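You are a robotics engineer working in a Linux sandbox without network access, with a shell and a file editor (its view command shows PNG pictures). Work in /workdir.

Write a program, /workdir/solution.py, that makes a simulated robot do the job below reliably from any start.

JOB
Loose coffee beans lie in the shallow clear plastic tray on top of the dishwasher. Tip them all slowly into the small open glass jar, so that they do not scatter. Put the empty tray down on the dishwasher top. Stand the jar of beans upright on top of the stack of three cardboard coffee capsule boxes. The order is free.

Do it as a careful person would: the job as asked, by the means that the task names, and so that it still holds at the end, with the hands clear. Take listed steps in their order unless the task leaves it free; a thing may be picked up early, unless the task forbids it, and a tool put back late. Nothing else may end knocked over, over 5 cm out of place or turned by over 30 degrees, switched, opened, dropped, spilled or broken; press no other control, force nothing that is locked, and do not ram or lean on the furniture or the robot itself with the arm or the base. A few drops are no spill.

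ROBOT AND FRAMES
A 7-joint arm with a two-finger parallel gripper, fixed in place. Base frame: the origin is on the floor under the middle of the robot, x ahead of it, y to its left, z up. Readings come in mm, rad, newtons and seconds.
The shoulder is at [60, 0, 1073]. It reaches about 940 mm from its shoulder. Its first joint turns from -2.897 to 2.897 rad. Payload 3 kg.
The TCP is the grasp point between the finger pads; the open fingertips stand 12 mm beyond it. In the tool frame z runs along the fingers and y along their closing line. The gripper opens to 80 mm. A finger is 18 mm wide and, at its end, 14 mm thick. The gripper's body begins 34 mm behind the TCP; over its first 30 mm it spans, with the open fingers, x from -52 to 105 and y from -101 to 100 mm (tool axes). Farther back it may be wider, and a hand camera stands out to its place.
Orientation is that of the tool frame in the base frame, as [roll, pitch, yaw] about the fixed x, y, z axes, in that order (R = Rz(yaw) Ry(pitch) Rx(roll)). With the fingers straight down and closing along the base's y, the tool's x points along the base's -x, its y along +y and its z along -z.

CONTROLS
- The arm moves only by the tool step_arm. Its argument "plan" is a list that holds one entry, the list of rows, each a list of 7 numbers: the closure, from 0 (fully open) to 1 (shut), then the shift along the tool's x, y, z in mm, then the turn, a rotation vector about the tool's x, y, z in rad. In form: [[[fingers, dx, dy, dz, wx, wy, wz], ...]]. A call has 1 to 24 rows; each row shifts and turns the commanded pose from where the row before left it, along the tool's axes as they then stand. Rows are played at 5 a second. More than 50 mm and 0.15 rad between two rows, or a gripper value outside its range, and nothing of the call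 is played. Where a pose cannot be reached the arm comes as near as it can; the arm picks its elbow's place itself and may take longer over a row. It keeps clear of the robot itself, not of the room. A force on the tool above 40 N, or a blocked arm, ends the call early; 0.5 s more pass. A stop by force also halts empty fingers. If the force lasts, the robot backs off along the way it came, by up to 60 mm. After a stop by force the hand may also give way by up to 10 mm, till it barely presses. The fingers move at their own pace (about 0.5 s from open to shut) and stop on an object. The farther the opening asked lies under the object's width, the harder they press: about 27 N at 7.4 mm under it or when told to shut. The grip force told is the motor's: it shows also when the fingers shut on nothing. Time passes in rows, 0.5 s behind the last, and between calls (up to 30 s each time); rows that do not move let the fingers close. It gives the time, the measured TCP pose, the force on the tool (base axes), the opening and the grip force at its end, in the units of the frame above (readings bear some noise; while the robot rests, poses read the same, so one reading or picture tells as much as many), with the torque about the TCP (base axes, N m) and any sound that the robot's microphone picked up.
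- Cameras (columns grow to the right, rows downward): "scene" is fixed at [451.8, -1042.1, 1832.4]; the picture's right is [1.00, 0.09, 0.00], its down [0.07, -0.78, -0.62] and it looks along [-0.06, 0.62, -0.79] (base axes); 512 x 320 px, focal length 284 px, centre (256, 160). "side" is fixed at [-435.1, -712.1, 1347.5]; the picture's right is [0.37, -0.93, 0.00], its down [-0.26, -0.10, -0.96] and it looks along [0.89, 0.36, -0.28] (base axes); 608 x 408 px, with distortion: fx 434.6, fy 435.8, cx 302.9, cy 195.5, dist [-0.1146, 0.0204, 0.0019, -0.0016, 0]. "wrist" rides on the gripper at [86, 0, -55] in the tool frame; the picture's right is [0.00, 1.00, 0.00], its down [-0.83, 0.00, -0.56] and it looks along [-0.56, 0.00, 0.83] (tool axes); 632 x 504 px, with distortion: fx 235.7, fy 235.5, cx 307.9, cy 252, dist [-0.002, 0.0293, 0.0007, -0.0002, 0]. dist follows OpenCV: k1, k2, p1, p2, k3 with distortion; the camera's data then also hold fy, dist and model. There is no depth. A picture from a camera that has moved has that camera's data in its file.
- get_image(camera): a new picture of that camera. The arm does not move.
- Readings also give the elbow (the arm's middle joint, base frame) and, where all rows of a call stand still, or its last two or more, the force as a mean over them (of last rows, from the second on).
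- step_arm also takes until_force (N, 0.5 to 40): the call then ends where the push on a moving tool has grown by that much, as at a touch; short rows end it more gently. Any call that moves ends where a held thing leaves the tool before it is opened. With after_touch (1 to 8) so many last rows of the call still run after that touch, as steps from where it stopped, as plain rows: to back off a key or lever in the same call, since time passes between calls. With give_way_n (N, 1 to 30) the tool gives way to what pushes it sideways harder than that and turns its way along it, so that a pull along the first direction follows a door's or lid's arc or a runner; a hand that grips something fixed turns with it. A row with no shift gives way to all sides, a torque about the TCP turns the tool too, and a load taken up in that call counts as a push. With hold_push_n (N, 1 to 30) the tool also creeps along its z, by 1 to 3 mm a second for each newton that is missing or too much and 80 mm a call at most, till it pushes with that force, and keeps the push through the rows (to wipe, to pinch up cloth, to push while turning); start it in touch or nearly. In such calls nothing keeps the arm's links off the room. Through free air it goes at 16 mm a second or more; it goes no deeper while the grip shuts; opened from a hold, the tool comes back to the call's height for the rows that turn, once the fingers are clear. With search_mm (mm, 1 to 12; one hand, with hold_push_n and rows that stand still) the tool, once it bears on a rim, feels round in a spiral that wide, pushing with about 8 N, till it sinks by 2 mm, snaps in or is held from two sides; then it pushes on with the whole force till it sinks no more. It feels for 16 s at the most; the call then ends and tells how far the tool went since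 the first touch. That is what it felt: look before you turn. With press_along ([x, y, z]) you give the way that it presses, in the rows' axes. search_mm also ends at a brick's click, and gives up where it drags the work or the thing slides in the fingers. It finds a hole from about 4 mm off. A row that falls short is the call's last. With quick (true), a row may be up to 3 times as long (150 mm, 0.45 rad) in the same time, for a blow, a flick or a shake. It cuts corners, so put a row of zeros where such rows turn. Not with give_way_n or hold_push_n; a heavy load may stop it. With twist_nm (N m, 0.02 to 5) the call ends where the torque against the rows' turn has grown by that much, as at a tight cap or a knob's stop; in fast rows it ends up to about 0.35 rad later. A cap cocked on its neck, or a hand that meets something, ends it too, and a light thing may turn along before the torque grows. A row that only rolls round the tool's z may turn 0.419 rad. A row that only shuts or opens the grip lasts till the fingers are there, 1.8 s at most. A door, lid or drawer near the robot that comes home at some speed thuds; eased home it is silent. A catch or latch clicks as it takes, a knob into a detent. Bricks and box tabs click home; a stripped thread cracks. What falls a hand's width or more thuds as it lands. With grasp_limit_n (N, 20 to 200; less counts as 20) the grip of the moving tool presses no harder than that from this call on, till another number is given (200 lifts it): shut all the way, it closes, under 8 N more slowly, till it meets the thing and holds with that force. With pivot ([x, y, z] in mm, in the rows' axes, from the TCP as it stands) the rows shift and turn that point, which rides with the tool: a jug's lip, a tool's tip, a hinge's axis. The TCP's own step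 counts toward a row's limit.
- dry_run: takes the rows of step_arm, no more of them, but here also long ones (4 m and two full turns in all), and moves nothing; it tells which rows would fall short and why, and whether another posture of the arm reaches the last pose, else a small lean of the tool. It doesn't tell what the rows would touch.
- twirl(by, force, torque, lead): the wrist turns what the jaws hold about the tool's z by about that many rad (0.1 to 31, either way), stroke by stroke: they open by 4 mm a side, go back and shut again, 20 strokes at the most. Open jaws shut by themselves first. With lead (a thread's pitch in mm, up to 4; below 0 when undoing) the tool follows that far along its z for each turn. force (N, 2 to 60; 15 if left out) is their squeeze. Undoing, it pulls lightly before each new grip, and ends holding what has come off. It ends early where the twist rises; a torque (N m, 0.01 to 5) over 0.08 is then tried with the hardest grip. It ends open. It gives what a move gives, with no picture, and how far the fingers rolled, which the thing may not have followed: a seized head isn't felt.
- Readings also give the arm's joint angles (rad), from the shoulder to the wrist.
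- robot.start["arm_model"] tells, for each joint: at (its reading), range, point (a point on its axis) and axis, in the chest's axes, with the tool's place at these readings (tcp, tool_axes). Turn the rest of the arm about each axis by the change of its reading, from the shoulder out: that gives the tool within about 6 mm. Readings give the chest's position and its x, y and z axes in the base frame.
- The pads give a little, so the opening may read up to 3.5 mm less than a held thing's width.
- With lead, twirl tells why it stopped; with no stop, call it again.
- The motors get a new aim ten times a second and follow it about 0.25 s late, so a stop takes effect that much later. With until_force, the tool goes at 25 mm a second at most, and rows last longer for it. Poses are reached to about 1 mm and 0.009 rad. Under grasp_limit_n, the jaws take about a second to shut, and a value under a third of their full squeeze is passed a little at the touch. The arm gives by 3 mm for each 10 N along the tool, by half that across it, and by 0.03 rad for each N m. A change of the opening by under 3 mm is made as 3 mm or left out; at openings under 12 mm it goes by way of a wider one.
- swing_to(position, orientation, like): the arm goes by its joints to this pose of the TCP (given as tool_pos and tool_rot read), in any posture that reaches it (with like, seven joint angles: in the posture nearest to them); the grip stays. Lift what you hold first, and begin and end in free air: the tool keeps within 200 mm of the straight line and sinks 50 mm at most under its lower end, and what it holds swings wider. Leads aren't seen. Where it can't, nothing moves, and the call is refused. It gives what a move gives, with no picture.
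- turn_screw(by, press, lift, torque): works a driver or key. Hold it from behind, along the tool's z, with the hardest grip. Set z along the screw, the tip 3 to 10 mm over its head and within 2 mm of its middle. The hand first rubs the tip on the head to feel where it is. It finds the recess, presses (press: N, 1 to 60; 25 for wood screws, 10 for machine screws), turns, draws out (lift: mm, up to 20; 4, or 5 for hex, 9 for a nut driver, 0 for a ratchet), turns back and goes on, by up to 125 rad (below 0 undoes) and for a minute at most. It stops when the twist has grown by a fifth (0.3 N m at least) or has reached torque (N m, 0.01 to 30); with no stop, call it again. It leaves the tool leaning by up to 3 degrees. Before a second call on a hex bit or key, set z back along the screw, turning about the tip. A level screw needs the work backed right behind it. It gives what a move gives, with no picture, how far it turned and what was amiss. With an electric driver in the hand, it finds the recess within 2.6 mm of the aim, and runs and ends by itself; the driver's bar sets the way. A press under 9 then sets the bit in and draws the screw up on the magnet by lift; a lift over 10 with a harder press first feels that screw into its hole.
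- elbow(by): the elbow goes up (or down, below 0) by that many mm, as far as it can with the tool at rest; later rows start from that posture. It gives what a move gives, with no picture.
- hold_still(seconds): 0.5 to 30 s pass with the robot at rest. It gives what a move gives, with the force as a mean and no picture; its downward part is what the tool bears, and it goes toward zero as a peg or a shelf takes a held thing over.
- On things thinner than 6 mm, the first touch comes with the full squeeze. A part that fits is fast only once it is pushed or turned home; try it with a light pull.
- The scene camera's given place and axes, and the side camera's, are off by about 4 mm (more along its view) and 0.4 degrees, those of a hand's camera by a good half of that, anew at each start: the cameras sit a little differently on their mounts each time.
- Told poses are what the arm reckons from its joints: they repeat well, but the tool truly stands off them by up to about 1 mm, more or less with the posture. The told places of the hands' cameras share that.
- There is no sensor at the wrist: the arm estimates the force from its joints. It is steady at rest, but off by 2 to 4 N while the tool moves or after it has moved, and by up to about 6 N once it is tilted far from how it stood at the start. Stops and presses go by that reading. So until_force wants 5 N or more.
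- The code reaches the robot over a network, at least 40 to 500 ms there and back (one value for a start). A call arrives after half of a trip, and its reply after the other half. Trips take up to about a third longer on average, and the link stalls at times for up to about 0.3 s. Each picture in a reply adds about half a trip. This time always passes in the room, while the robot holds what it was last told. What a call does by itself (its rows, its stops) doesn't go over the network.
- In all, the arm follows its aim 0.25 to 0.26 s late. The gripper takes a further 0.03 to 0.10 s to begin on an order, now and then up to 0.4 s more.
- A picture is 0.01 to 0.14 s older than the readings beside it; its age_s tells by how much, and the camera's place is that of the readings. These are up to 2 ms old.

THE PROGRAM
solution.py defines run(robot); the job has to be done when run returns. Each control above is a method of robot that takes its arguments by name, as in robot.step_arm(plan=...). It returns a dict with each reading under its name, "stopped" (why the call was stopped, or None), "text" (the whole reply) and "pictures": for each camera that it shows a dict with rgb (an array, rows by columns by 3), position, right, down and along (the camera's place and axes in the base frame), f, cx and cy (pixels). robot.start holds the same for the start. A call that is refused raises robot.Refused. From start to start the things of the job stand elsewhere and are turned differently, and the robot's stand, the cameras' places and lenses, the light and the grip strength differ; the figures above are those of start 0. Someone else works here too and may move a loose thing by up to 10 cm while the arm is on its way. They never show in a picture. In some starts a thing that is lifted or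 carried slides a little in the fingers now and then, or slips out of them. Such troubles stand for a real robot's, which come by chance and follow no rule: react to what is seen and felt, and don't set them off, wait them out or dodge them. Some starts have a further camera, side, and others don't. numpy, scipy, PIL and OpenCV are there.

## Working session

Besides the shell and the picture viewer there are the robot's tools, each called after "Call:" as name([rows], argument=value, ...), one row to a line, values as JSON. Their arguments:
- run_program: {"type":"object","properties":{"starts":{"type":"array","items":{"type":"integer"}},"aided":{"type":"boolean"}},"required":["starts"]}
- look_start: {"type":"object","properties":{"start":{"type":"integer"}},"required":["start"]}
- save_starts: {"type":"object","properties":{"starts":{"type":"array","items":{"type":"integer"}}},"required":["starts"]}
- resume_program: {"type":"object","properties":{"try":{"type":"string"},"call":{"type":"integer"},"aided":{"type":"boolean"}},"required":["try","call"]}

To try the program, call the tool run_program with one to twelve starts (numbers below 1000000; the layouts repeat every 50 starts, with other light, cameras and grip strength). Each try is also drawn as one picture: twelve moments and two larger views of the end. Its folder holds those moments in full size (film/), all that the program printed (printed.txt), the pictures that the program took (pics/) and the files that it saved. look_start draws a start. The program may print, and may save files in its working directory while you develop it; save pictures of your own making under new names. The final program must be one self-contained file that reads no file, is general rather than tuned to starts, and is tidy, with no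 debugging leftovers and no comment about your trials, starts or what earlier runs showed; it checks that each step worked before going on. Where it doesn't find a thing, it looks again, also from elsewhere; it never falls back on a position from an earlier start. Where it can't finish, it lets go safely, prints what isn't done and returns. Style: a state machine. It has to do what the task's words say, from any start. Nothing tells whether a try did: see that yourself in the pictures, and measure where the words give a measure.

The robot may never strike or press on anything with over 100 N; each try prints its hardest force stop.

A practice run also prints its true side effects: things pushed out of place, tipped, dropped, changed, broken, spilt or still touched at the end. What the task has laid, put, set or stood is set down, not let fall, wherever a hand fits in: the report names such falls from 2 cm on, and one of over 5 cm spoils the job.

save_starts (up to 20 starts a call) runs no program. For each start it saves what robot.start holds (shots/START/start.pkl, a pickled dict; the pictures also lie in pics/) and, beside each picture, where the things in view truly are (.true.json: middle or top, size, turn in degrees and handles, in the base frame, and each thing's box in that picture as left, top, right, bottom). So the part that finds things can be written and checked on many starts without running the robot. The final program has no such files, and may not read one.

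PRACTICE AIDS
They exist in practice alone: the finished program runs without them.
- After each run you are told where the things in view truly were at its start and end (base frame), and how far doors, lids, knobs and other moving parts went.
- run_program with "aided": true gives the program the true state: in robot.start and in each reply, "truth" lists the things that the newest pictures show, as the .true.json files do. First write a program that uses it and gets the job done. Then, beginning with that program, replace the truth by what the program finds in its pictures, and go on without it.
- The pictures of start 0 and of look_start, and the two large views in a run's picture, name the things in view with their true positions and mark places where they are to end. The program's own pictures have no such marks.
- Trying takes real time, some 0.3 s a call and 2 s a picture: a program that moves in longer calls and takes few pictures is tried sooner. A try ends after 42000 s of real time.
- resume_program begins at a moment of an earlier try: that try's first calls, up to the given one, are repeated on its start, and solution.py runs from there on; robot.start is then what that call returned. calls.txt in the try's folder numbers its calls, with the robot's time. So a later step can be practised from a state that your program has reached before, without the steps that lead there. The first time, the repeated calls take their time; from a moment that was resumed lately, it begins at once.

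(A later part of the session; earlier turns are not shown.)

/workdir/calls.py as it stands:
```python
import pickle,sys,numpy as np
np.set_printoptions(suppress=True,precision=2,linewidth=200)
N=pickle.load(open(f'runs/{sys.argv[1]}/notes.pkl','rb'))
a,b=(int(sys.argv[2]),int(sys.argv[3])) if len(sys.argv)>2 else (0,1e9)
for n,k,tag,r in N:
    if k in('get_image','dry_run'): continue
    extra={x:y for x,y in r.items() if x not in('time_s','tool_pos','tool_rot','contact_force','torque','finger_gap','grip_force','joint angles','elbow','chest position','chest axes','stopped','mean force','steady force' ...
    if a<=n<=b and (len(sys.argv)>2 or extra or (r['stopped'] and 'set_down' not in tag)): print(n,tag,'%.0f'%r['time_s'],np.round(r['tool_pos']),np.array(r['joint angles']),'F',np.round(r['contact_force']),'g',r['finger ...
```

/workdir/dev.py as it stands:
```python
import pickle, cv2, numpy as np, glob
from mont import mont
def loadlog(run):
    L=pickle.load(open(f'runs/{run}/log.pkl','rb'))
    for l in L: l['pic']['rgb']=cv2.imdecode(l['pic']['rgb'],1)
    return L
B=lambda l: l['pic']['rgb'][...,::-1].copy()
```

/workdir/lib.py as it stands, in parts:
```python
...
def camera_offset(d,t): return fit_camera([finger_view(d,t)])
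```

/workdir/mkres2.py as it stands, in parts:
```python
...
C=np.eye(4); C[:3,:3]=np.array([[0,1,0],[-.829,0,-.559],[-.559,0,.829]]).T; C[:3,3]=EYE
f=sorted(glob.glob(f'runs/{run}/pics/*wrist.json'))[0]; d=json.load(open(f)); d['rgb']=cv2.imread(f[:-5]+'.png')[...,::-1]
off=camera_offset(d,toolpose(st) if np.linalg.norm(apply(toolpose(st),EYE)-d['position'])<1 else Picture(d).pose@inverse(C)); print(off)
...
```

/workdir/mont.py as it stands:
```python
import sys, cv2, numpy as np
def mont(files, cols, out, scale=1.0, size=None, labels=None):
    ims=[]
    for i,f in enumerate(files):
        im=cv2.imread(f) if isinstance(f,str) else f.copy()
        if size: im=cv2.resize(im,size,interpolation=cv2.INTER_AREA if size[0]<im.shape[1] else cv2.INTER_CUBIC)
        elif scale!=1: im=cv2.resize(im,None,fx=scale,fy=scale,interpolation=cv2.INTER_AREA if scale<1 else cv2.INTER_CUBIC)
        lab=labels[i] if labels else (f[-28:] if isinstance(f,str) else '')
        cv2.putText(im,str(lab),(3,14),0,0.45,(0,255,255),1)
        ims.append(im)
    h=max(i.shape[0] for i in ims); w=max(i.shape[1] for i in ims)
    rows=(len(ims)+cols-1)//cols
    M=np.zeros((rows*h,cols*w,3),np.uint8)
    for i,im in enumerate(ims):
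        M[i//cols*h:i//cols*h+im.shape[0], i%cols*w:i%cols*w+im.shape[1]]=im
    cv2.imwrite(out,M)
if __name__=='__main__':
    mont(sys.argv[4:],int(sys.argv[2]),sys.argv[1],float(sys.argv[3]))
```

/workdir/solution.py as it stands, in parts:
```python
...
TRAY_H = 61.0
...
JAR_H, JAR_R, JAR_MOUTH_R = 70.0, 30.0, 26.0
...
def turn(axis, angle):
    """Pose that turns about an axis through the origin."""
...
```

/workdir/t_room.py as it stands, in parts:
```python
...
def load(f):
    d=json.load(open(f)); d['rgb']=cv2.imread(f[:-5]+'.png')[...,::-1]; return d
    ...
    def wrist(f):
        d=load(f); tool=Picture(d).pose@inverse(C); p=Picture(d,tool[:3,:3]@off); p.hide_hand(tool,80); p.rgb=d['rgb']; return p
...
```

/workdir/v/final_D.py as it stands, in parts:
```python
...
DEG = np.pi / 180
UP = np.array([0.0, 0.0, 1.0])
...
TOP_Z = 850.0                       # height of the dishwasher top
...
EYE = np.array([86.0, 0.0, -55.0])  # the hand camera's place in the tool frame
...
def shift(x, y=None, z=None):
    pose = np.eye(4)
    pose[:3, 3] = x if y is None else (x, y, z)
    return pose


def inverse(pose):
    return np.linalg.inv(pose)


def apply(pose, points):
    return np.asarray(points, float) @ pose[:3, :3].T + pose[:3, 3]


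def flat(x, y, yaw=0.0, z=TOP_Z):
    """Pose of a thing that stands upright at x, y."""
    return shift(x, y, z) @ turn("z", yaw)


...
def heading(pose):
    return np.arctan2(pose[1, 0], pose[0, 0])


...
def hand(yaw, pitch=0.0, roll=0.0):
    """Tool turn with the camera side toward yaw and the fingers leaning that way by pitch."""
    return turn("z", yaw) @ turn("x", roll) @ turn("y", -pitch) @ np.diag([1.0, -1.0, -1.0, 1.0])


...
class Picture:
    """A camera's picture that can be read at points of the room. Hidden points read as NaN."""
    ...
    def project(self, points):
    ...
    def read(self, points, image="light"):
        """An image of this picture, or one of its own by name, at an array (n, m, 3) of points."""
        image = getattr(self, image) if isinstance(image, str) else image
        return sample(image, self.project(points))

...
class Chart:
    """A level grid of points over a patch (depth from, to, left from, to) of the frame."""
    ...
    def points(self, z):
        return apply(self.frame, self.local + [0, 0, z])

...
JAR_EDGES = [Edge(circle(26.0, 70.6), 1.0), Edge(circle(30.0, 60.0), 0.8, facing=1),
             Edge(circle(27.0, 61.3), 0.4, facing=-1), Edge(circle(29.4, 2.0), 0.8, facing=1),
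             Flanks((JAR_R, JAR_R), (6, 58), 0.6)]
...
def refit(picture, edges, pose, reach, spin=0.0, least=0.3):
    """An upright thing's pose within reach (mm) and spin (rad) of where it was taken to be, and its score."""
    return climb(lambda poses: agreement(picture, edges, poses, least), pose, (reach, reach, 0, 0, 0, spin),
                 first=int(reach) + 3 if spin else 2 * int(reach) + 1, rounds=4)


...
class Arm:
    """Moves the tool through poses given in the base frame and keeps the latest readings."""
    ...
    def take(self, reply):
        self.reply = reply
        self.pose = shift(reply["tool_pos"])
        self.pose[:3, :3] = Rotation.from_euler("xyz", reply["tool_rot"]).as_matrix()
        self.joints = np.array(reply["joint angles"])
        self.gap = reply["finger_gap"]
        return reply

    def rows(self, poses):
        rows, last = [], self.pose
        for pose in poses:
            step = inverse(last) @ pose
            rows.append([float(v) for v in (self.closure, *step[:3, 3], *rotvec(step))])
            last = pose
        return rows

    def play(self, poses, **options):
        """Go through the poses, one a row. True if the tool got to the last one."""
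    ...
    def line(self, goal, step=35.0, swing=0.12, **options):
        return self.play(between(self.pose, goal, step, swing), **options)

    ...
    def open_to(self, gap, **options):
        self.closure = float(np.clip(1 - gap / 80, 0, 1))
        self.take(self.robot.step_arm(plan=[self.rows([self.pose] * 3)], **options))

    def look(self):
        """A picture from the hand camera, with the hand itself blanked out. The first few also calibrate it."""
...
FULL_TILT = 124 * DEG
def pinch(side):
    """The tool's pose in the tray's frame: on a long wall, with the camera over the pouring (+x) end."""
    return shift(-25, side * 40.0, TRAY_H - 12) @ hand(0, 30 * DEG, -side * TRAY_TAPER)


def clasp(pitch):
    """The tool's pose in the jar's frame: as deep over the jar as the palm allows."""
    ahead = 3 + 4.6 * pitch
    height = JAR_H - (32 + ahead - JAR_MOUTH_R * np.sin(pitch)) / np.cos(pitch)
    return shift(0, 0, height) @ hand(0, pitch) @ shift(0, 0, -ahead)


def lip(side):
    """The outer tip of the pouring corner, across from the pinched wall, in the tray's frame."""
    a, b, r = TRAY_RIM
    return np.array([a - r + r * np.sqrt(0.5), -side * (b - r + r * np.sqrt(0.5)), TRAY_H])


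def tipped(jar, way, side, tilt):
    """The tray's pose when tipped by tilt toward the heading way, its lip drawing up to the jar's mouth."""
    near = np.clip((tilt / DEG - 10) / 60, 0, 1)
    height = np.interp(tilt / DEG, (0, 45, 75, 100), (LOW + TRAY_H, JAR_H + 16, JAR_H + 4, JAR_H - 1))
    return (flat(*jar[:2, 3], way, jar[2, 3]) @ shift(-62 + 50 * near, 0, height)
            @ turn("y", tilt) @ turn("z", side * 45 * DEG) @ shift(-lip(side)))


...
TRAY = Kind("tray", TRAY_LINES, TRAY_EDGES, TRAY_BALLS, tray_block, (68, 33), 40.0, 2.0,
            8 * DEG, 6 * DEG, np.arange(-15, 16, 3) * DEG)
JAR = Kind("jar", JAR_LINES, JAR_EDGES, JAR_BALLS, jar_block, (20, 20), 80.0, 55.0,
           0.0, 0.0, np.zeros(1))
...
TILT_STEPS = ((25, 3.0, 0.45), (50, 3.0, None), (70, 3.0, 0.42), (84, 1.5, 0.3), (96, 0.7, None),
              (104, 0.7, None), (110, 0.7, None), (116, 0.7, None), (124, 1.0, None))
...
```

View /workdir/v/s044.png

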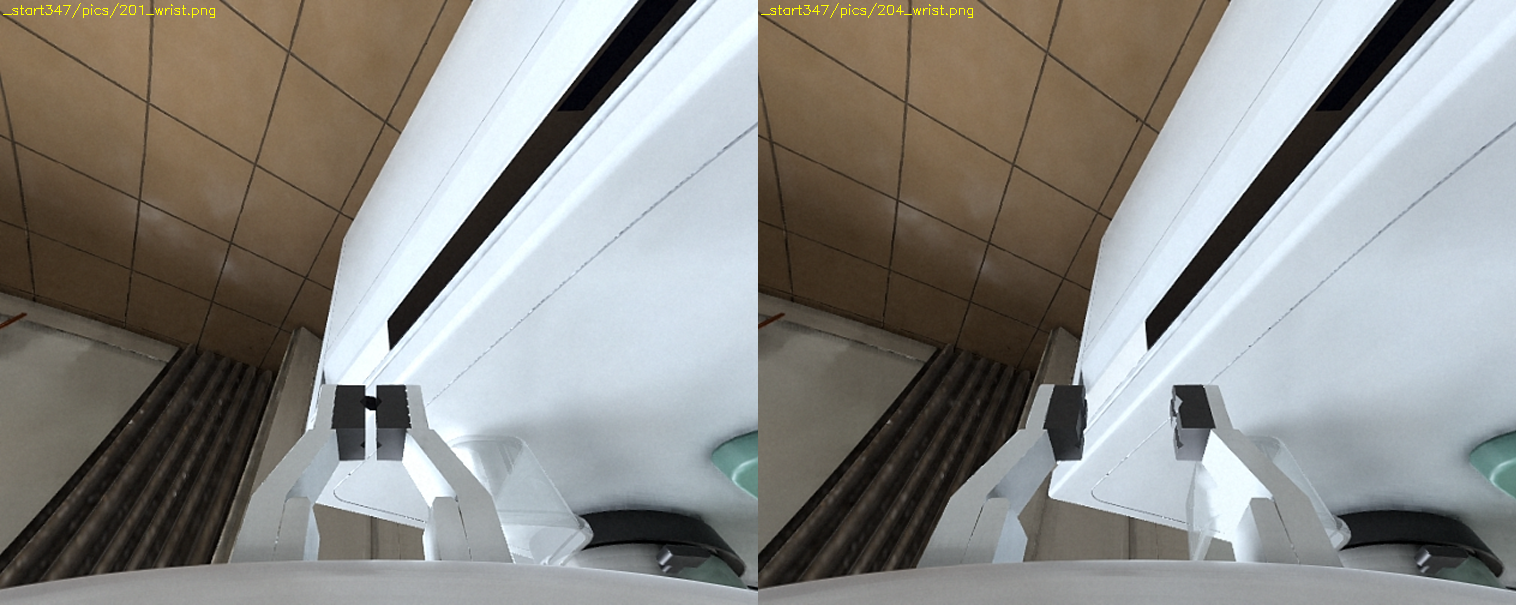

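```bash
cd /workdir
python3 calls.py 043_start347 2>/dev/null | sed -n '50,80p' | cut -c1-140; sed -n '50,80p' runs/043_start347/calls.txt | tr '\n' ';'; echo; python3 - <<'E'
import glob,json
fs=sorted(glob.glob('/workdir/runs/043_start347/pics/*.json'))
calls=[l.split() for l in open('/workdir/runs/043_start347/calls.txt') if 'get_image' in l]
fs=[f for f in fs if not f.split('/')[-1].startswith('000')]
for f,c in list(zip(fs,calls))[18:36]: print(f[-14:],c[:2])
E
cat > mkpour.sh <<'E'
#!/bin/bash
# mkpour.sh SIDE AHEAD DEEPER : throwaway pour from tilt 70 with the lip moved ahead
cd /workdir; { cat v/final_D.py; cat <<X


def run(robot):
    arm = Arm(robot)
    arm.closure = 1 - TRAY.squeeze / 80
    side, ahead, deeper = $1, $2, $3
    tray = arm.pose @ inverse(pinch(side))
    base = tray @ inverse(tipped(np.eye(4), 0, side, 70 * DEG))
    way = np.arctan2(-base[0, 1], base[1, 1])
    tip = apply(tray, lip(side))
    jar = flat(tip[0] + 12 * np.cos(way), tip[1] + 12 * np.sin(way))
    grip = inverse(tipped(jar, way, side, 70 * DEG)) @ arm.pose
    moved = shift(ahead * np.cos(way), ahead * np.sin(way), 0) @ jar
    arm.line(tipped(moved, way, side, 70 * DEG) @ grip, step=6)
    last = 70
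    for tilt, rate, least in TILT_STEPS[3:]:
        tilts = np.linspace(last, tilt, int(np.ceil((tilt - last) / rate)) + 1)[1:]
        arm.play([shift(0, 0, -np.interp(t, (90, 110), (0, deeper))) @ tipped(moved, way, side, t * DEG) @ grip for t in tilts])
        last = tilt
    arm.play([tipped(moved, way, side, t) @ grip for t in np.linspace(FULL_TILT, 0, 25)[1:]])
    arm.line(shift(0, 0, 130) @ arm.pose)
    arm.line(shift(80 * np.cos(way + side * 2.3), 80 * np.sin(way + side * 2.3), 0) @ arm.pose)
    arm.look()
    arm.line(shift(-190 * np.cos(way + side * 2.3), -190 * np.sin(way + side * 2.3), 0) @ arm.pose)
    arm.look()
X
} > solution.py
E
chmod +x mkpour.sh
```

```text
50 78.2 s get_image;51 81.1 s step_arm;52 81.4 s get_image;53 84.3 s step_arm;54 84.5 s get_image;55 87.2 s step_arm;56 87.5 s get_image;57 90.8 s step_arm;58 91.1 s get_image;59 94.2 s step_arm;60 94.5 s get_image;61 97.3 s step_arm;62 97.6 s get_image;63 100.9 s step_arm;64 101.2 s get_image;65 106.1 s step_arm;66 106.4 s get_image;67 110.1 s step_arm;68 110.4 s get_image;69 113.5 s step_arm;70 113.8 s get_image;71 116.9 s step_arm;72 117.2 s get_image;73 120.1 s step_arm;74 120.4 s get_image;75 126.5 s step_arm;76 126.9 s get_image;77 127.9 s dry_run;78 130.3 s step_arm;79 130.6 s get_image;80 133.5 s step_arm;
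055_wrist.json ['45', '71.5']
059_wrist.json ['48', '75.1']
061_wrist.json ['50', '78.2']
064_wrist.json ['52', '81.4']
066_wrist.json ['54', '84.5']
069_wrist.json ['56', '87.5']
071_wrist.json ['58', '91.1']
074_wrist.json ['60', '94.5']
076_wrist.json ['62', '97.6']
079_wrist.json ['64', '101.2']
081_wrist.json ['66', '106.4']
084_wrist.json ['68', '110.4']
087_wrist.json ['70', '113.8']
089_wrist.json ['72', '117.2']
092_wrist.json ['74', '120.4']
095_wrist.json ['76', '126.9']
098_wrist.json ['79', '130.6']
101_wrist.json ['81', '133.8']
```

```bash
cd /workdir && ./mkpour.sh 1 20 0
```

```text
(no output)
```

Call:
resume_program(try="043_start347", call=61)

```text
start 347: the program ran to its end; ended at 129 s after 13 calls; force stops 0; side effects: food box is still touched; picture: runs/045_start347/film.png
truly, at the start (base frame, mm): food box middle [374.0, -755.0, 880.0], turned -59.0 degrees; yoghurt jar middle [407.0, -560.0, 885.0], turned 81.0 degrees; dishwasher top top [385.0, -540.0, 850.0], turned -90.0 degrees; sealed box of medium roast capsules middle [788.0, -317.0, 1072.0], turned -90.0 degrees
truly, at the end (base frame, mm): food box middle [271.0, -386.0, 1034.0], turned -75.0 degrees; yoghurt jar middle [340.0, -481.0, 885.0], turned 81.0 degrees; dishwasher top top [385.0, -540.0, 850.0], turned -90.0 degrees; sealed box of medium roast capsules middle [788.0, -317.0, 1072.0], turned -90.0 degrees; dishwasher programme dial middle [256.0, -318.0, 790.0], turned to 0.0 degrees (shut 0.0, open 120.0); capsule lid middle [600.0, -542.0, 1099.0], turned to -0.0 degrees (shut 0.0, open 85.0); kettle switch middle [552.0, -657.0, 888.0], turned to 0.0 degrees (shut 0.0, open 14.0); coffee machine middle [669.0, -551.0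, 973.0], turned -97.0 degrees
truly, parts that move: capsule lid turns from 0 (shut) to 85 (open) degrees: -0 at the start, -0 to -0 on the way, -0 at the end; coffee machine power button slides from 0 (shut) to 3 (open) mm: -0 at the start, -0 to -0 on the way, -0 at the end; coffee machine espresso button slides from 0 (shut) to 3 (open) mm: -0 at the start, -0 to -0 on the way, -0 at the end; coffee machine lungo button slides from 0 (shut) to 3 (open) mm: -0 at the start, -0 to -0 on the way, -0 at the end; kettle lid turns from 0 (shut) to 82 (open) degrees: -0 at the start, -0 to -0 on the way, -0 at the end; kettle switch turns from 0 (shut) to 14 (open) degrees: 0 at the start, 0 to 0 on the way, 0 at the end; dishwasher programme dial turns from 0 (shut) to 120 (open) degrees: 0 at the start, 0 to 0 on the way, 0 at the end; dishwasher door turns from 0 (shut) to 88 (open) degrees: 0 at the start, 0 to 0 on the way, 0 at the end
```

```bash
cd /workdir && cp v/final_D.py solution.py && python3 mont.py v/s045.png 2 1.2 runs/045*/pics/*wrist.png
```

```text
(no output)
```

View /workdir/v/s045.png

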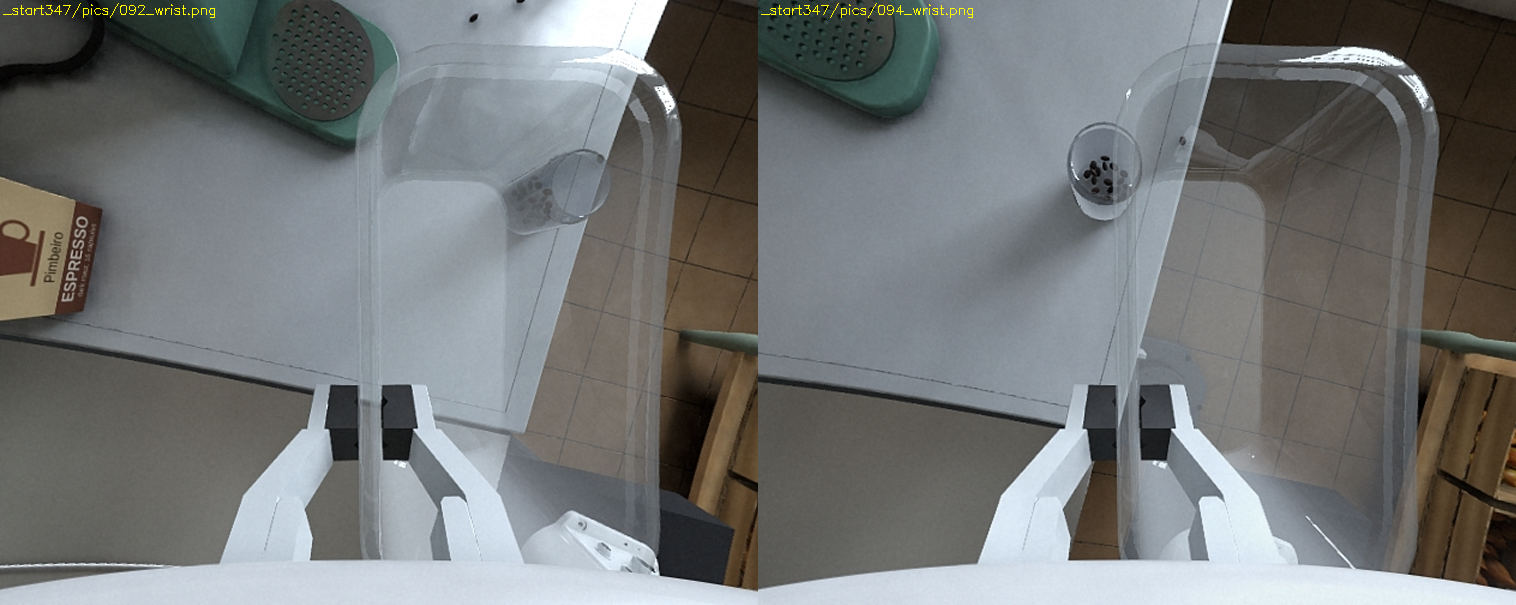

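```bash
cd /workdir && cat > m_pour.py <<'E'
# my own rough model of the pour (tray corner, jar, 26 beans) to compare lip positions
import sys, numpy as np, mujoco, time
from scipy.spatial.transform import Rotation as R
from solution import turn, shift, lip, DEG, JAR_H, TRAY_H
def ring(a,b,r,z,n):
    P=[]
    for k,(sx,sy) in enumerate(((1,1),(-1,1),(-1,-1),(1,-1))):
        for t in np.linspace(0,np.pi/2,n+1)+k*np.pi/2: P.append([sx*(a-r)+r*np.cos(t),sy*(b-r)+r*np.sin(t),z])
    return np.array(P)/1000
def fmt(v): return ' '.join(f'{x:.6f}' for x in np.ravel(v))
def model(shape,mu,roll,tc,dt,n=3):
    A='';G='<geom type="box" size=".07 .035 .003" pos="0 0 -.002"/>'
    lo,hi,lo2,hi2=ring(68,33,14,0,n),ring(75,40,19,61,n),ring(71,36,17,0,n),ring(78,43,22,61,n)
    for i in range(len(lo)):
        j=(i+1)%len(lo); A+=f'<mesh name="w{i}" vertex="{fmt([X[k] for X in (lo,hi,lo2,hi2) for k in (i,j)])}"/>'; G+=f'<geom type="mesh" mesh="w{i}"/>'
    J='<geom type="cylinder" size=".03 .01" pos="0 0 -.007"/>'
    for t in np.arange(16)*np.pi/8:
        for r,z0,z1 in ((28.5,0,58),(26,58,70)):
            J+=f'<geom type="box" size=".0015 .0058 {(z1-z0)/2000}" pos="{fmt([r*np.cos(t)/1000,r*np.sin(t)/1000,(z0+z1)/2000])}" euler="0 0 {t}"/>'
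    V=[[5*np.cos(p),3.5*np.sin(p)*np.cos(t),2.3*np.sin(p)*np.sin(t)] for p in np.linspace(0,np.pi,6) for t in np.arange(8)*np.pi/4]
    A+=f'<mesh name="bean" vertex="{fmt(np.array(V)/1000)}"/>'
    g={'e':'type="ellipsoid" size=".005 .0035 .0023"','m':'type="mesh" mesh="bean"','c':'type="capsule" size=".0028 .002"','s':'type="sphere" size=".0033"'}[shape]
    B=''.join(f'<body><freejoint/><geom {g} mass=".00015" contype="1" conaffinity="1"/></body>' for _ in range(26))
    return mujoco.MjModel.from_xml_string(f'''<mujoco><compiler angle="radian"/><option timestep="{dt}" integrator="implicitfast" cone="elliptic" impratio="5" iterations="20" tolerance="1e-7"/>
<default><geom condim="{6 if roll else 3}" friction="{mu} .0005 {roll or 1e-4}" solref="{tc} 1" contype="0" conaffinity="1"/></default><asset>{A}</asset>
<worldbody><geom type="plane" size="1 1 1"/>{J}<body mocap="true">{G}</body>{B}</worldbody></mujoco>''')
def pour(m,rng,x,z,rate=3.5,err=1.5):
    d=mujoco.MjData(m); e=rng.normal(0,err,3)*(1,1,.6); yaw=45+rng.normal(0,1.5)
    def pose(t): return shift(np.array([x,0,JAR_H+z])+e)@turn('y',t*DEG)@turn('z',yaw*DEG)@shift(-lip(1))
    def put(t):
        T=pose(t); d.mocap_pos[0]=T[:3,3]/1000; d.mocap_quat[0]=np.roll(R.from_matrix(T[:3,:3]).as_quat(),1); return T
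    T=put(65)
    for k in range(26):
        p=np.array([56-11*(k%7),-25+11*(k//7%2),8+11*(k//14),1])+np.r_[rng.uniform(-.5,.5,3),0]
        d.qpos[7*k:7*k+3]=(T@p)[:3]/1000; d.qpos[7*k+3:7*k+7]=R.random(random_state=rng).as_quat()
    dt=m.opt.timestep; mujoco.mj_step(m,d,int(.4/dt)); t=65; k=max(1,int(.004/dt)); H=[];gone=0
    while t<126 and gone<120:
        t+=(25 if t<90 else rate)*dt*k; T=put(t); mujoco.mj_step(m,d,k)
        P=d.qpos.reshape(-1,7)[:,:3]*1000; out=((P-T[:3,3])@T[:3,2]>TRAY_H)|(P[:,2]<50)
        H.append(np.c_[P,d.qvel.reshape(-1,6)[:,:3],out,np.full(26,t)]); gone+=out.all()
    return np.array(H)
if __name__=='__main__':
    for cfg in (('e',.5,0,.004,.002),('m',.5,0,.004,.002),('e',.5,.0005,.004,.002),('e',.8,.0002,.004,.002),('m',.8,0,.004,.002),('m',.5,0,.01,.002)):
        m=model(*cfg); rng=np.random.default_rng(0)
        for x in (8,-12):
            t0=time.time(); n=[];E=[]
            for _ in range(3):
                H=pour(m,rng,x,-1); n.append(int(((np.hypot(*H[-1,:,:2].T)>30)&(H[-1,:,2]<40)).sum()))
                E+=[H[H[:,b,6].argmax(),b] for b in range(26)]
            E=np.array(E); print(cfg,x,'strays',n,'tilt',np.percentile(E[:,7],(10,50,90)).round(),'vx',np.percentile(E[:,3],(10,50,90,100)).round(2),f'{(time.time()-t0)/3:.1f}s',flush=True)
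E
timeout 550 python3 m_pour.py
```

```text
('e', 0.5, 0, 0.004, 0.002) 8 strays [0, 0, 2] tilt [102. 108. 109.] vx [0.12 0.21 0.3  0.36] 7.9s
('e', 0.5, 0, 0.004, 0.002) -12 strays [0, 0, 0] tilt [101. 107. 109.] vx [0.09 0.19 0.28 0.37] 7.1s
('m', 0.5, 0, 0.004, 0.002) 8 strays [0, 0, 0] tilt [107. 109. 111.] vx [0.08 0.13 0.18 0.24] 13.6s
('m', 0.5, 0, 0.004, 0.002) -12 strays [0, 0, 0] tilt [108. 110. 111.] vx [0.08 0.14 0.19 0.24] 14.9s
('e', 0.5, 0.0005, 0.004, 0.002) 8 strays [0, 0, 0] tilt [105. 109. 110.] vx [0.12 0.18 0.26 0.32] 10.7s
('e', 0.5, 0.0005, 0.004, 0.002) -12 strays [0, 0, 0] tilt [107. 109. 112.] vx [0.09 0.15 0.28 0.33] 10.1s
('e', 0.8, 0.0002, 0.004, 0.002) 8 strays [0, 0, 1] tilt [113. 116. 118.] vx [0.17 0.27 0.35 0.43] 10.7s
('e', 0.8, 0.0002, 0.004, 0.002) -12 strays [0, 0, 0] tilt [105. 113. 120.] vx [0.17 0.24 0.32 0.37] 6.8s
('m', 0.8, 0, 0.004, 0.002) 8 strays [0, 1, 0] tilt [116. 120. 121.] vx [0.15 0.21 0.29 0.46] 13.0s
('m', 0.8, 0, 0.004, 0.002) -12 strays [0, 0, 0] tilt [111. 117. 120.] vx [0.14 0.21 0.3  0.38] 11.7s
('m', 0.5, 0, 0.01, 0.002) 8 strays [0, 0, 0] tilt [107. 109. 111.] vx [0.08 0.13 0.17 0.28] 13.6s
('m', 0.5, 0, 0.01, 0.002) -12 strays [0, 0, 0] tilt [107. 109. 111.] vx [0.07 0.12 0.16 0.27] 14.0s
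```

```bash
cd /workdir && python3 - <<'E'
import re
s=open('mkpour.sh').read()
a=s.index('    arm.line(shift(0, 0, 130)'); b=s.index('X\n} >')
s=s[:a]+'''    arm.line(shift(0, 0, 75) @ arm.pose)
    eye = apply(arm.pose, EYE)
    left = -side * arm.pose[:3, 1] * (1, 1, 0)
    arm.line(shift((jar[:3, 3] - eye) * (1, 1, 0) - 18 * left) @ arm.pose)
    arm.look()
    arm.line(shift(70 * UP - 90 * left + 60 * np.array([np.cos(way + side * .8), np.sin(way + side * .8), 0])) @ arm.pose)
    arm.look()
'''+s[b:]
open('mkpour.sh','w').write(s)
E
python3 - <<'E'
import cv2,numpy as np
from scipy import ndimage as N
for f in ('cnt1','cnt2','cnt3','cnt4'):
    M=cv2.imread(f'/workdir/v/{f}.png',0).astype(float); o=[]
    for k in range(6):
        t=M[k//2*500+280:k//2*500+470,k%2*780+20:k%2*780+260]; m=t<0.68*np.median(t)
        D=N.gaussian_filter(N.distance_transform_edt(m),2.5); o.append(N.label((D==N.maximum_filter(D,11))&(D>1.5))[1])
    print(f,o)
E
./mkpour.sh 1 10 0
```

```text
cnt1 [0, 25, 0, 25, 25, 0]
cnt2 [26, 24, 25, 25, 25, 0]
cnt3 [0, 25, 25, 25, 25, 25]
cnt4 [25, 0, 24, 0, 25, 0]
```

Call:
resume_program(try="043_start347", call=61)

```text
start 347: the program ran to its end; ended at 128 s after 13 calls; force stops 0; side effects: food box is still touched; picture: runs/046_start347/film.png
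truly, at the start (base frame, mm): food box middle [374.0, -755.0, 880.0], turned -59.0 degrees; yoghurt jar middle [407.0, -560.0, 885.0], turned 81.0 degrees; dishwasher top top [385.0, -540.0, 850.0], turned -90.0 degrees; sealed box of medium roast capsules middle [788.0, -317.0, 1072.0], turned -90.0 degrees
truly, at the end (base frame, mm): food box middle [197.0, -557.0, 1049.0], turned -75.0 degrees; yoghurt jar middle [340.0, -481.0, 885.0], turned 81.0 degrees; dishwasher top top [385.0, -540.0, 850.0], turned -90.0 degrees; sealed box of medium roast capsules middle [788.0, -317.0, 1072.0], turned -90.0 degrees; dishwasher start button middle [263.0, -368.0, 792.0], slid to -0.0 (shut 0.0, open 3.0); capsule lid middle [600.0, -542.0, 1099.0], turned to -0.0 degrees (shut 0.0, open 85.0); kettle switch middle [552.0, -657.0, 888.0], turned to 0.0 degrees (shut 0.0, open 14.0); kettle lid middle [623.0, -736.0, 1074.0], turned to -0.0 degrees (shut 0.0, open 82.0)
truly, parts that move: capsule lid turns from 0 (shut) to 85 (open) degrees: -0 at the start, -0 to -0 on the way, -0 at the end; kettle switch turns from 0 (shut) to 14 (open) degrees: 0 at the start, 0 to 0 on the way, 0 at the end; kettle lid turns from 0 (shut) to 82 (open) degrees: -0 at the start, -0 to -0 on the way, -0 at the end; dishwasher programme dial turns from 0 (shut) to 120 (open) degrees: 0 at the start, 0 to 0 on the way, 0 at the end; dishwasher start button slides from 0 (shut) to 3 (open) mm: -0 at the start, -0 to -0 on the way, -0 at the end
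```

```bash
cd /workdir && ./mkpour.sh 1 -7 0
```

```text
(no output)
```

Call:
resume_program(try="043_start347", call=61)

```text
start 347: the program ran to its end; ended at 128 s after 13 calls; force stops 0; side effects: food box is still touched; picture: runs/047_start347/film.png
truly, at the start (base frame, mm): food box middle [374.0, -755.0, 880.0], turned -59.0 degrees; yoghurt jar middle [407.0, -560.0, 885.0], turned 81.0 degrees; dishwasher top top [385.0, -540.0, 850.0], turned -90.0 degrees; sealed box of medium roast capsules middle [788.0, -317.0, 1072.0], turned -90.0 degrees
truly, at the end (base frame, mm): food box middle [198.0, -558.0, 1049.0], turned -75.0 degrees; yoghurt jar middle [340.0, -481.0, 885.0], turned 81.0 degrees; dishwasher top top [385.0, -540.0, 850.0], turned -90.0 degrees; sealed box of medium roast capsules middle [788.0, -317.0, 1072.0], turned -90.0 degrees; dishwasher start button middle [263.0, -368.0, 792.0], slid to -0.0 (shut 0.0, open 3.0); capsule lid middle [600.0, -542.0, 1099.0], turned to -0.0 degrees (shut 0.0, open 85.0); kettle switch middle [552.0, -657.0, 888.0], turned to 0.0 degrees (shut 0.0, open 14.0); kettle lid middle [623.0, -736.0, 1074.0], turned to -0.0 degrees (shut 0.0, open 82.0)
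truly, parts that move: capsule lid turns from 0 (shut) to 85 (open) degrees: -0 at the start, -0 to -0 on the way, -0 at the end; kettle switch turns from 0 (shut) to 14 (open) degrees: 0 at the start, 0 to 0 on the way, 0 at the end; kettle lid turns from 0 (shut) to 82 (open) degrees: -0 at the start, -0 to -0 on the way, -0 at the end; dishwasher programme dial turns from 0 (shut) to 120 (open) degrees: 0 at the start, 0 to 0 on the way, 0 at the end; dishwasher start button slides from 0 (shut) to 3 (open) mm: -0 at the start, -0 to -0 on the way, -0 at the end
```

```bash
cd /workdir && cp v/final_D.py solution.py && python3 mont.py v/s046.png 2 1.3 runs/04[67]*/pics/*wrist.png
```

```text
(no output)
```

View /workdir/v/s046.png

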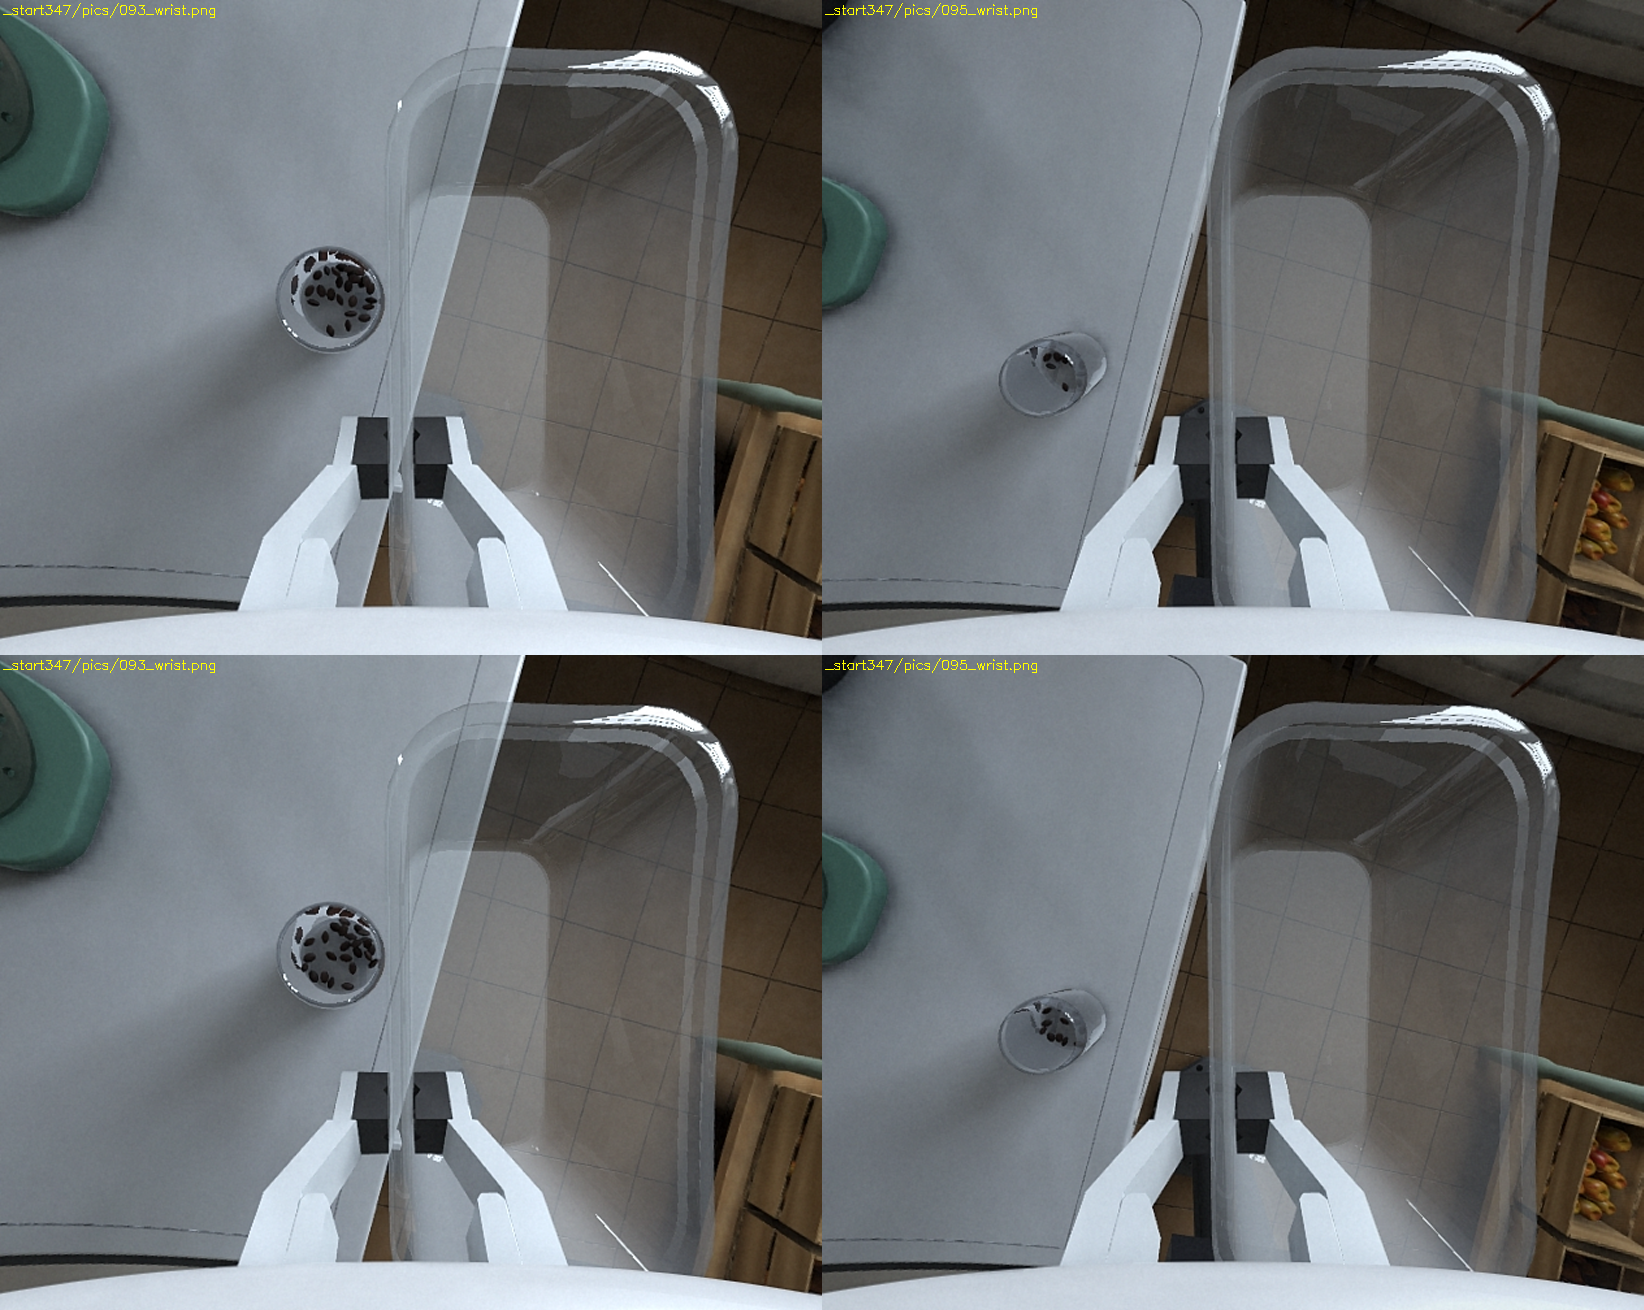

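```bash
cd /workdir && cat > count2.py <<'E'
# count2.py OUT runs...: the jar's floor from straight above and through the wall while held, same orientation
from lib import *
import sys,warnings; warnings.simplefilter('ignore')
C=np.eye(4); C[:3,:3]=np.array([[0,1,0],[-.827,0,-.5622],[-.5622,0,.827]]).T; C[:3,3]=EYE
tiles=[];labs=[]
def cut(p,pose): return cv2.remap(p.raw,p.project(Chart(pose,(-33,33,-33,33),0.14).points(4)).astype(np.float32),None,cv2.INTER_LANCZOS4)
for run in sys.argv[2:]:
    fs=sorted(glob.glob(f'runs/{run}/pics/*wrist.json')); D=[json.load(open(f)) for f in fs]
    def tool(d):
        cam=shift(d['position']); cam[:3,:3]=np.array([d['right'],d['down'],d['along']]).T; return cam@inverse(C)
    d=dict(D[0],rgb=cv2.imread(fs[0][:-5]+'.png')[...,::-1]); off=camera_offset(d,tool(d))
    def pic(k):
        d=dict(D[k],rgb=cv2.imread(fs[k][:-5]+'.png')); p=Picture(d,tool(d)[:3,:3]@off); p.raw=d['rgb'].astype(np.float32); return p
    for k,d in enumerate(D):
        if abs(d['position'][2]-1090)<4:
            j,s=refit(pic(k),JAR_EDGES,flat(*d['position'][:2]),10)
            if s>0.6: K,J=k,j
    im=cut(pic(K),J); im=im+1.2*(im-cv2.GaussianBlur(im,(0,0),9)); im=cv2.GaussianBlur(im,(0,0),2); lo,hi=np.percentile(im,(.3,70)); a=(255*((im-lo)/(hi-lo)).clip(0,1)**.6).astype(np.uint8)
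    L=next(k for k in range(K+1,len(D)) if tool(D[k])[2,3]<905); G=inverse(J)@tool(D[L])
    im=np.mean([cut(pic(k),tool(D[k])@inverse(G)).mean(-1) for k in (L+1,L+2)],0); im=cv2.GaussianBlur(im,(0,0),2.5)
    lo=ndimage.gaussian_filter(ndimage.grey_opening(im,70),12); hi=ndimage.gaussian_filter(ndimage.grey_closing(im,90),12)
    b=(255*(1-.85*(hi-im)/np.maximum(hi-lo,14)).clip(0,1)).astype(np.uint8)
    tiles.append(np.hstack([a,np.dstack([b]*3)]))
mont(tiles,2,sys.argv[1],labels=sys.argv[2:])
E
python3 count2.py v/k1.png 043_start34{7,8,9} 043_start35{0,1,2}; python3 count2.py v/k2.png 043_start35{3,4,5,7,9} 043_start380
```

```text
(no output)
```

View /workdir/v/k1.png

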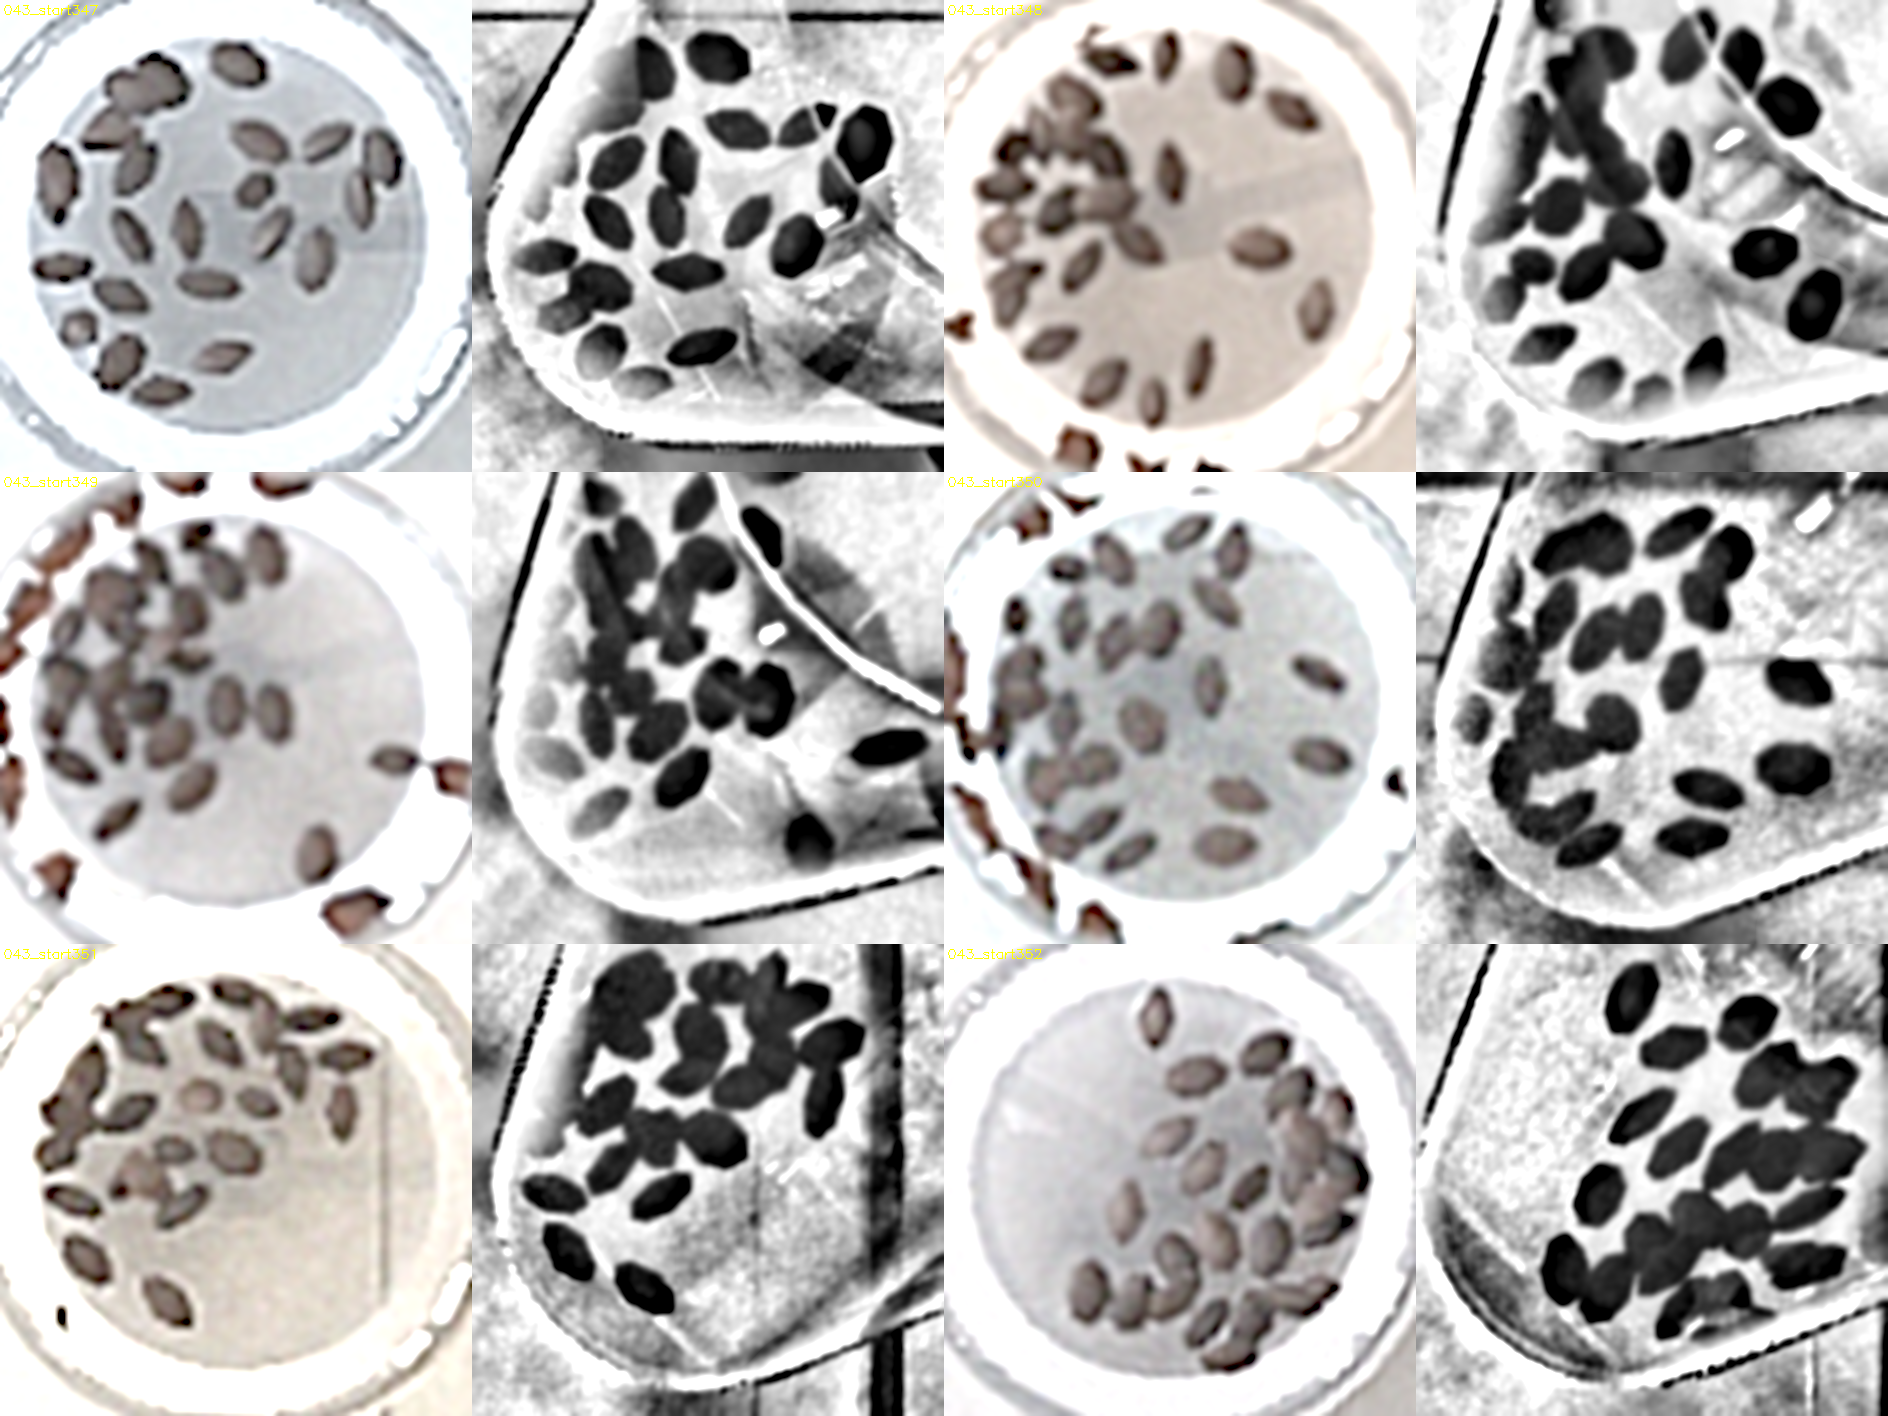

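```bash
cd /workdir && cat > mkcount.sh <<'E'
#!/bin/bash
# throwaway: from the lifted jar, shake it level, set it down, look in closely
cd /workdir; { cat v/final_D.py; cat <<X


def run(robot):
    arm = Arm(robot)
    arm.closure = 1 - JAR.squeeze / 80
    up = arm.pose.copy()
    pitch, yaw = np.arccos(np.clip(-up[2, 2], -1, 1)), heading(up)
    jar = up @ inverse(clasp(pitch))
    down = shift(0, 0, TOP_Z - jar[2, 3]) @ up
    for k in range(2):
        arm.line(up, step=8)
        for way in (yaw + 1.57, yaw):
            d = np.array([np.cos(way), np.sin(way), 0])
            arm.take(robot.step_arm(plan=[arm.rows([shift(d * a * (-1) ** n) @ up for n, a in enumerate((25, 40, 45, 45, 45, 45, 40, 40, 35, 35, 30, 25, 0))])], quick=True))
        arm.line(down, step=4)
        arm.open_to(80)
        arm.line(shift(0, 0, 65) @ down, step=15)
        view = hand(yaw, 34 * DEG)
        view = shift(np.r_[jar[:2, 3], 1003] - apply(view, EYE)) @ view
        arm.line(shift(0, 0, 50) @ view)
        arm.line(view, step=15)
        arm.look()
        if k == 0:
            arm.line(shift(0, 0, 50) @ view, step=15)
            arm.line(shift(0, 0, 65) @ down)
            arm.line(down, step=13)
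            arm.open_to(JAR.squeeze)
X
} > solution.py
E
chmod +x mkcount.sh; cat > t_lift.py <<'E'
from lib import *
import sys
C=np.eye(4); C[:3,:3]=np.array([[0,1,0],[-.827,0,-.5622],[-.5622,0,.827]]).T; C[:3,3]=EYE
for r in sorted(glob.glob('runs/'+sys.argv[1])):
    fs=[f for f in sorted(glob.glob(r+'/pics/*.json')) if '/000_' not in f]; calls=[l.split()[0] for l in open(r+'/calls.txt') if 'get_image' in l]
    assert len(fs)==len(calls)
    def z(f):
        d=json.load(open(f)); cam=shift(d['position']); cam[:3,:3]=np.array([d['right'],d['down'],d['along']]).T; return (cam@inverse(C))[2,3]
    L=[k for k,f in enumerate(fs) if 'wrist' in f and z(f)<905][-1]; print(r[5:],calls[L+1],round(z(fs[L])),round(z(fs[L+1])))
E
python3 t_lift.py '043_*'; ./mkcount.sh
```

```text
043_start347 113 895 917
043_start348 92 894 917
043_start349 88 894 917
043_start350 88 892 914
043_start351 112 893 913
043_start352 107 892 914
043_start353 81 896 917
043_start354 86 894 916
043_start355 89 892 913
043_start357 104 888 910
043_start359 75 892 914
043_start380 87 887 910
```

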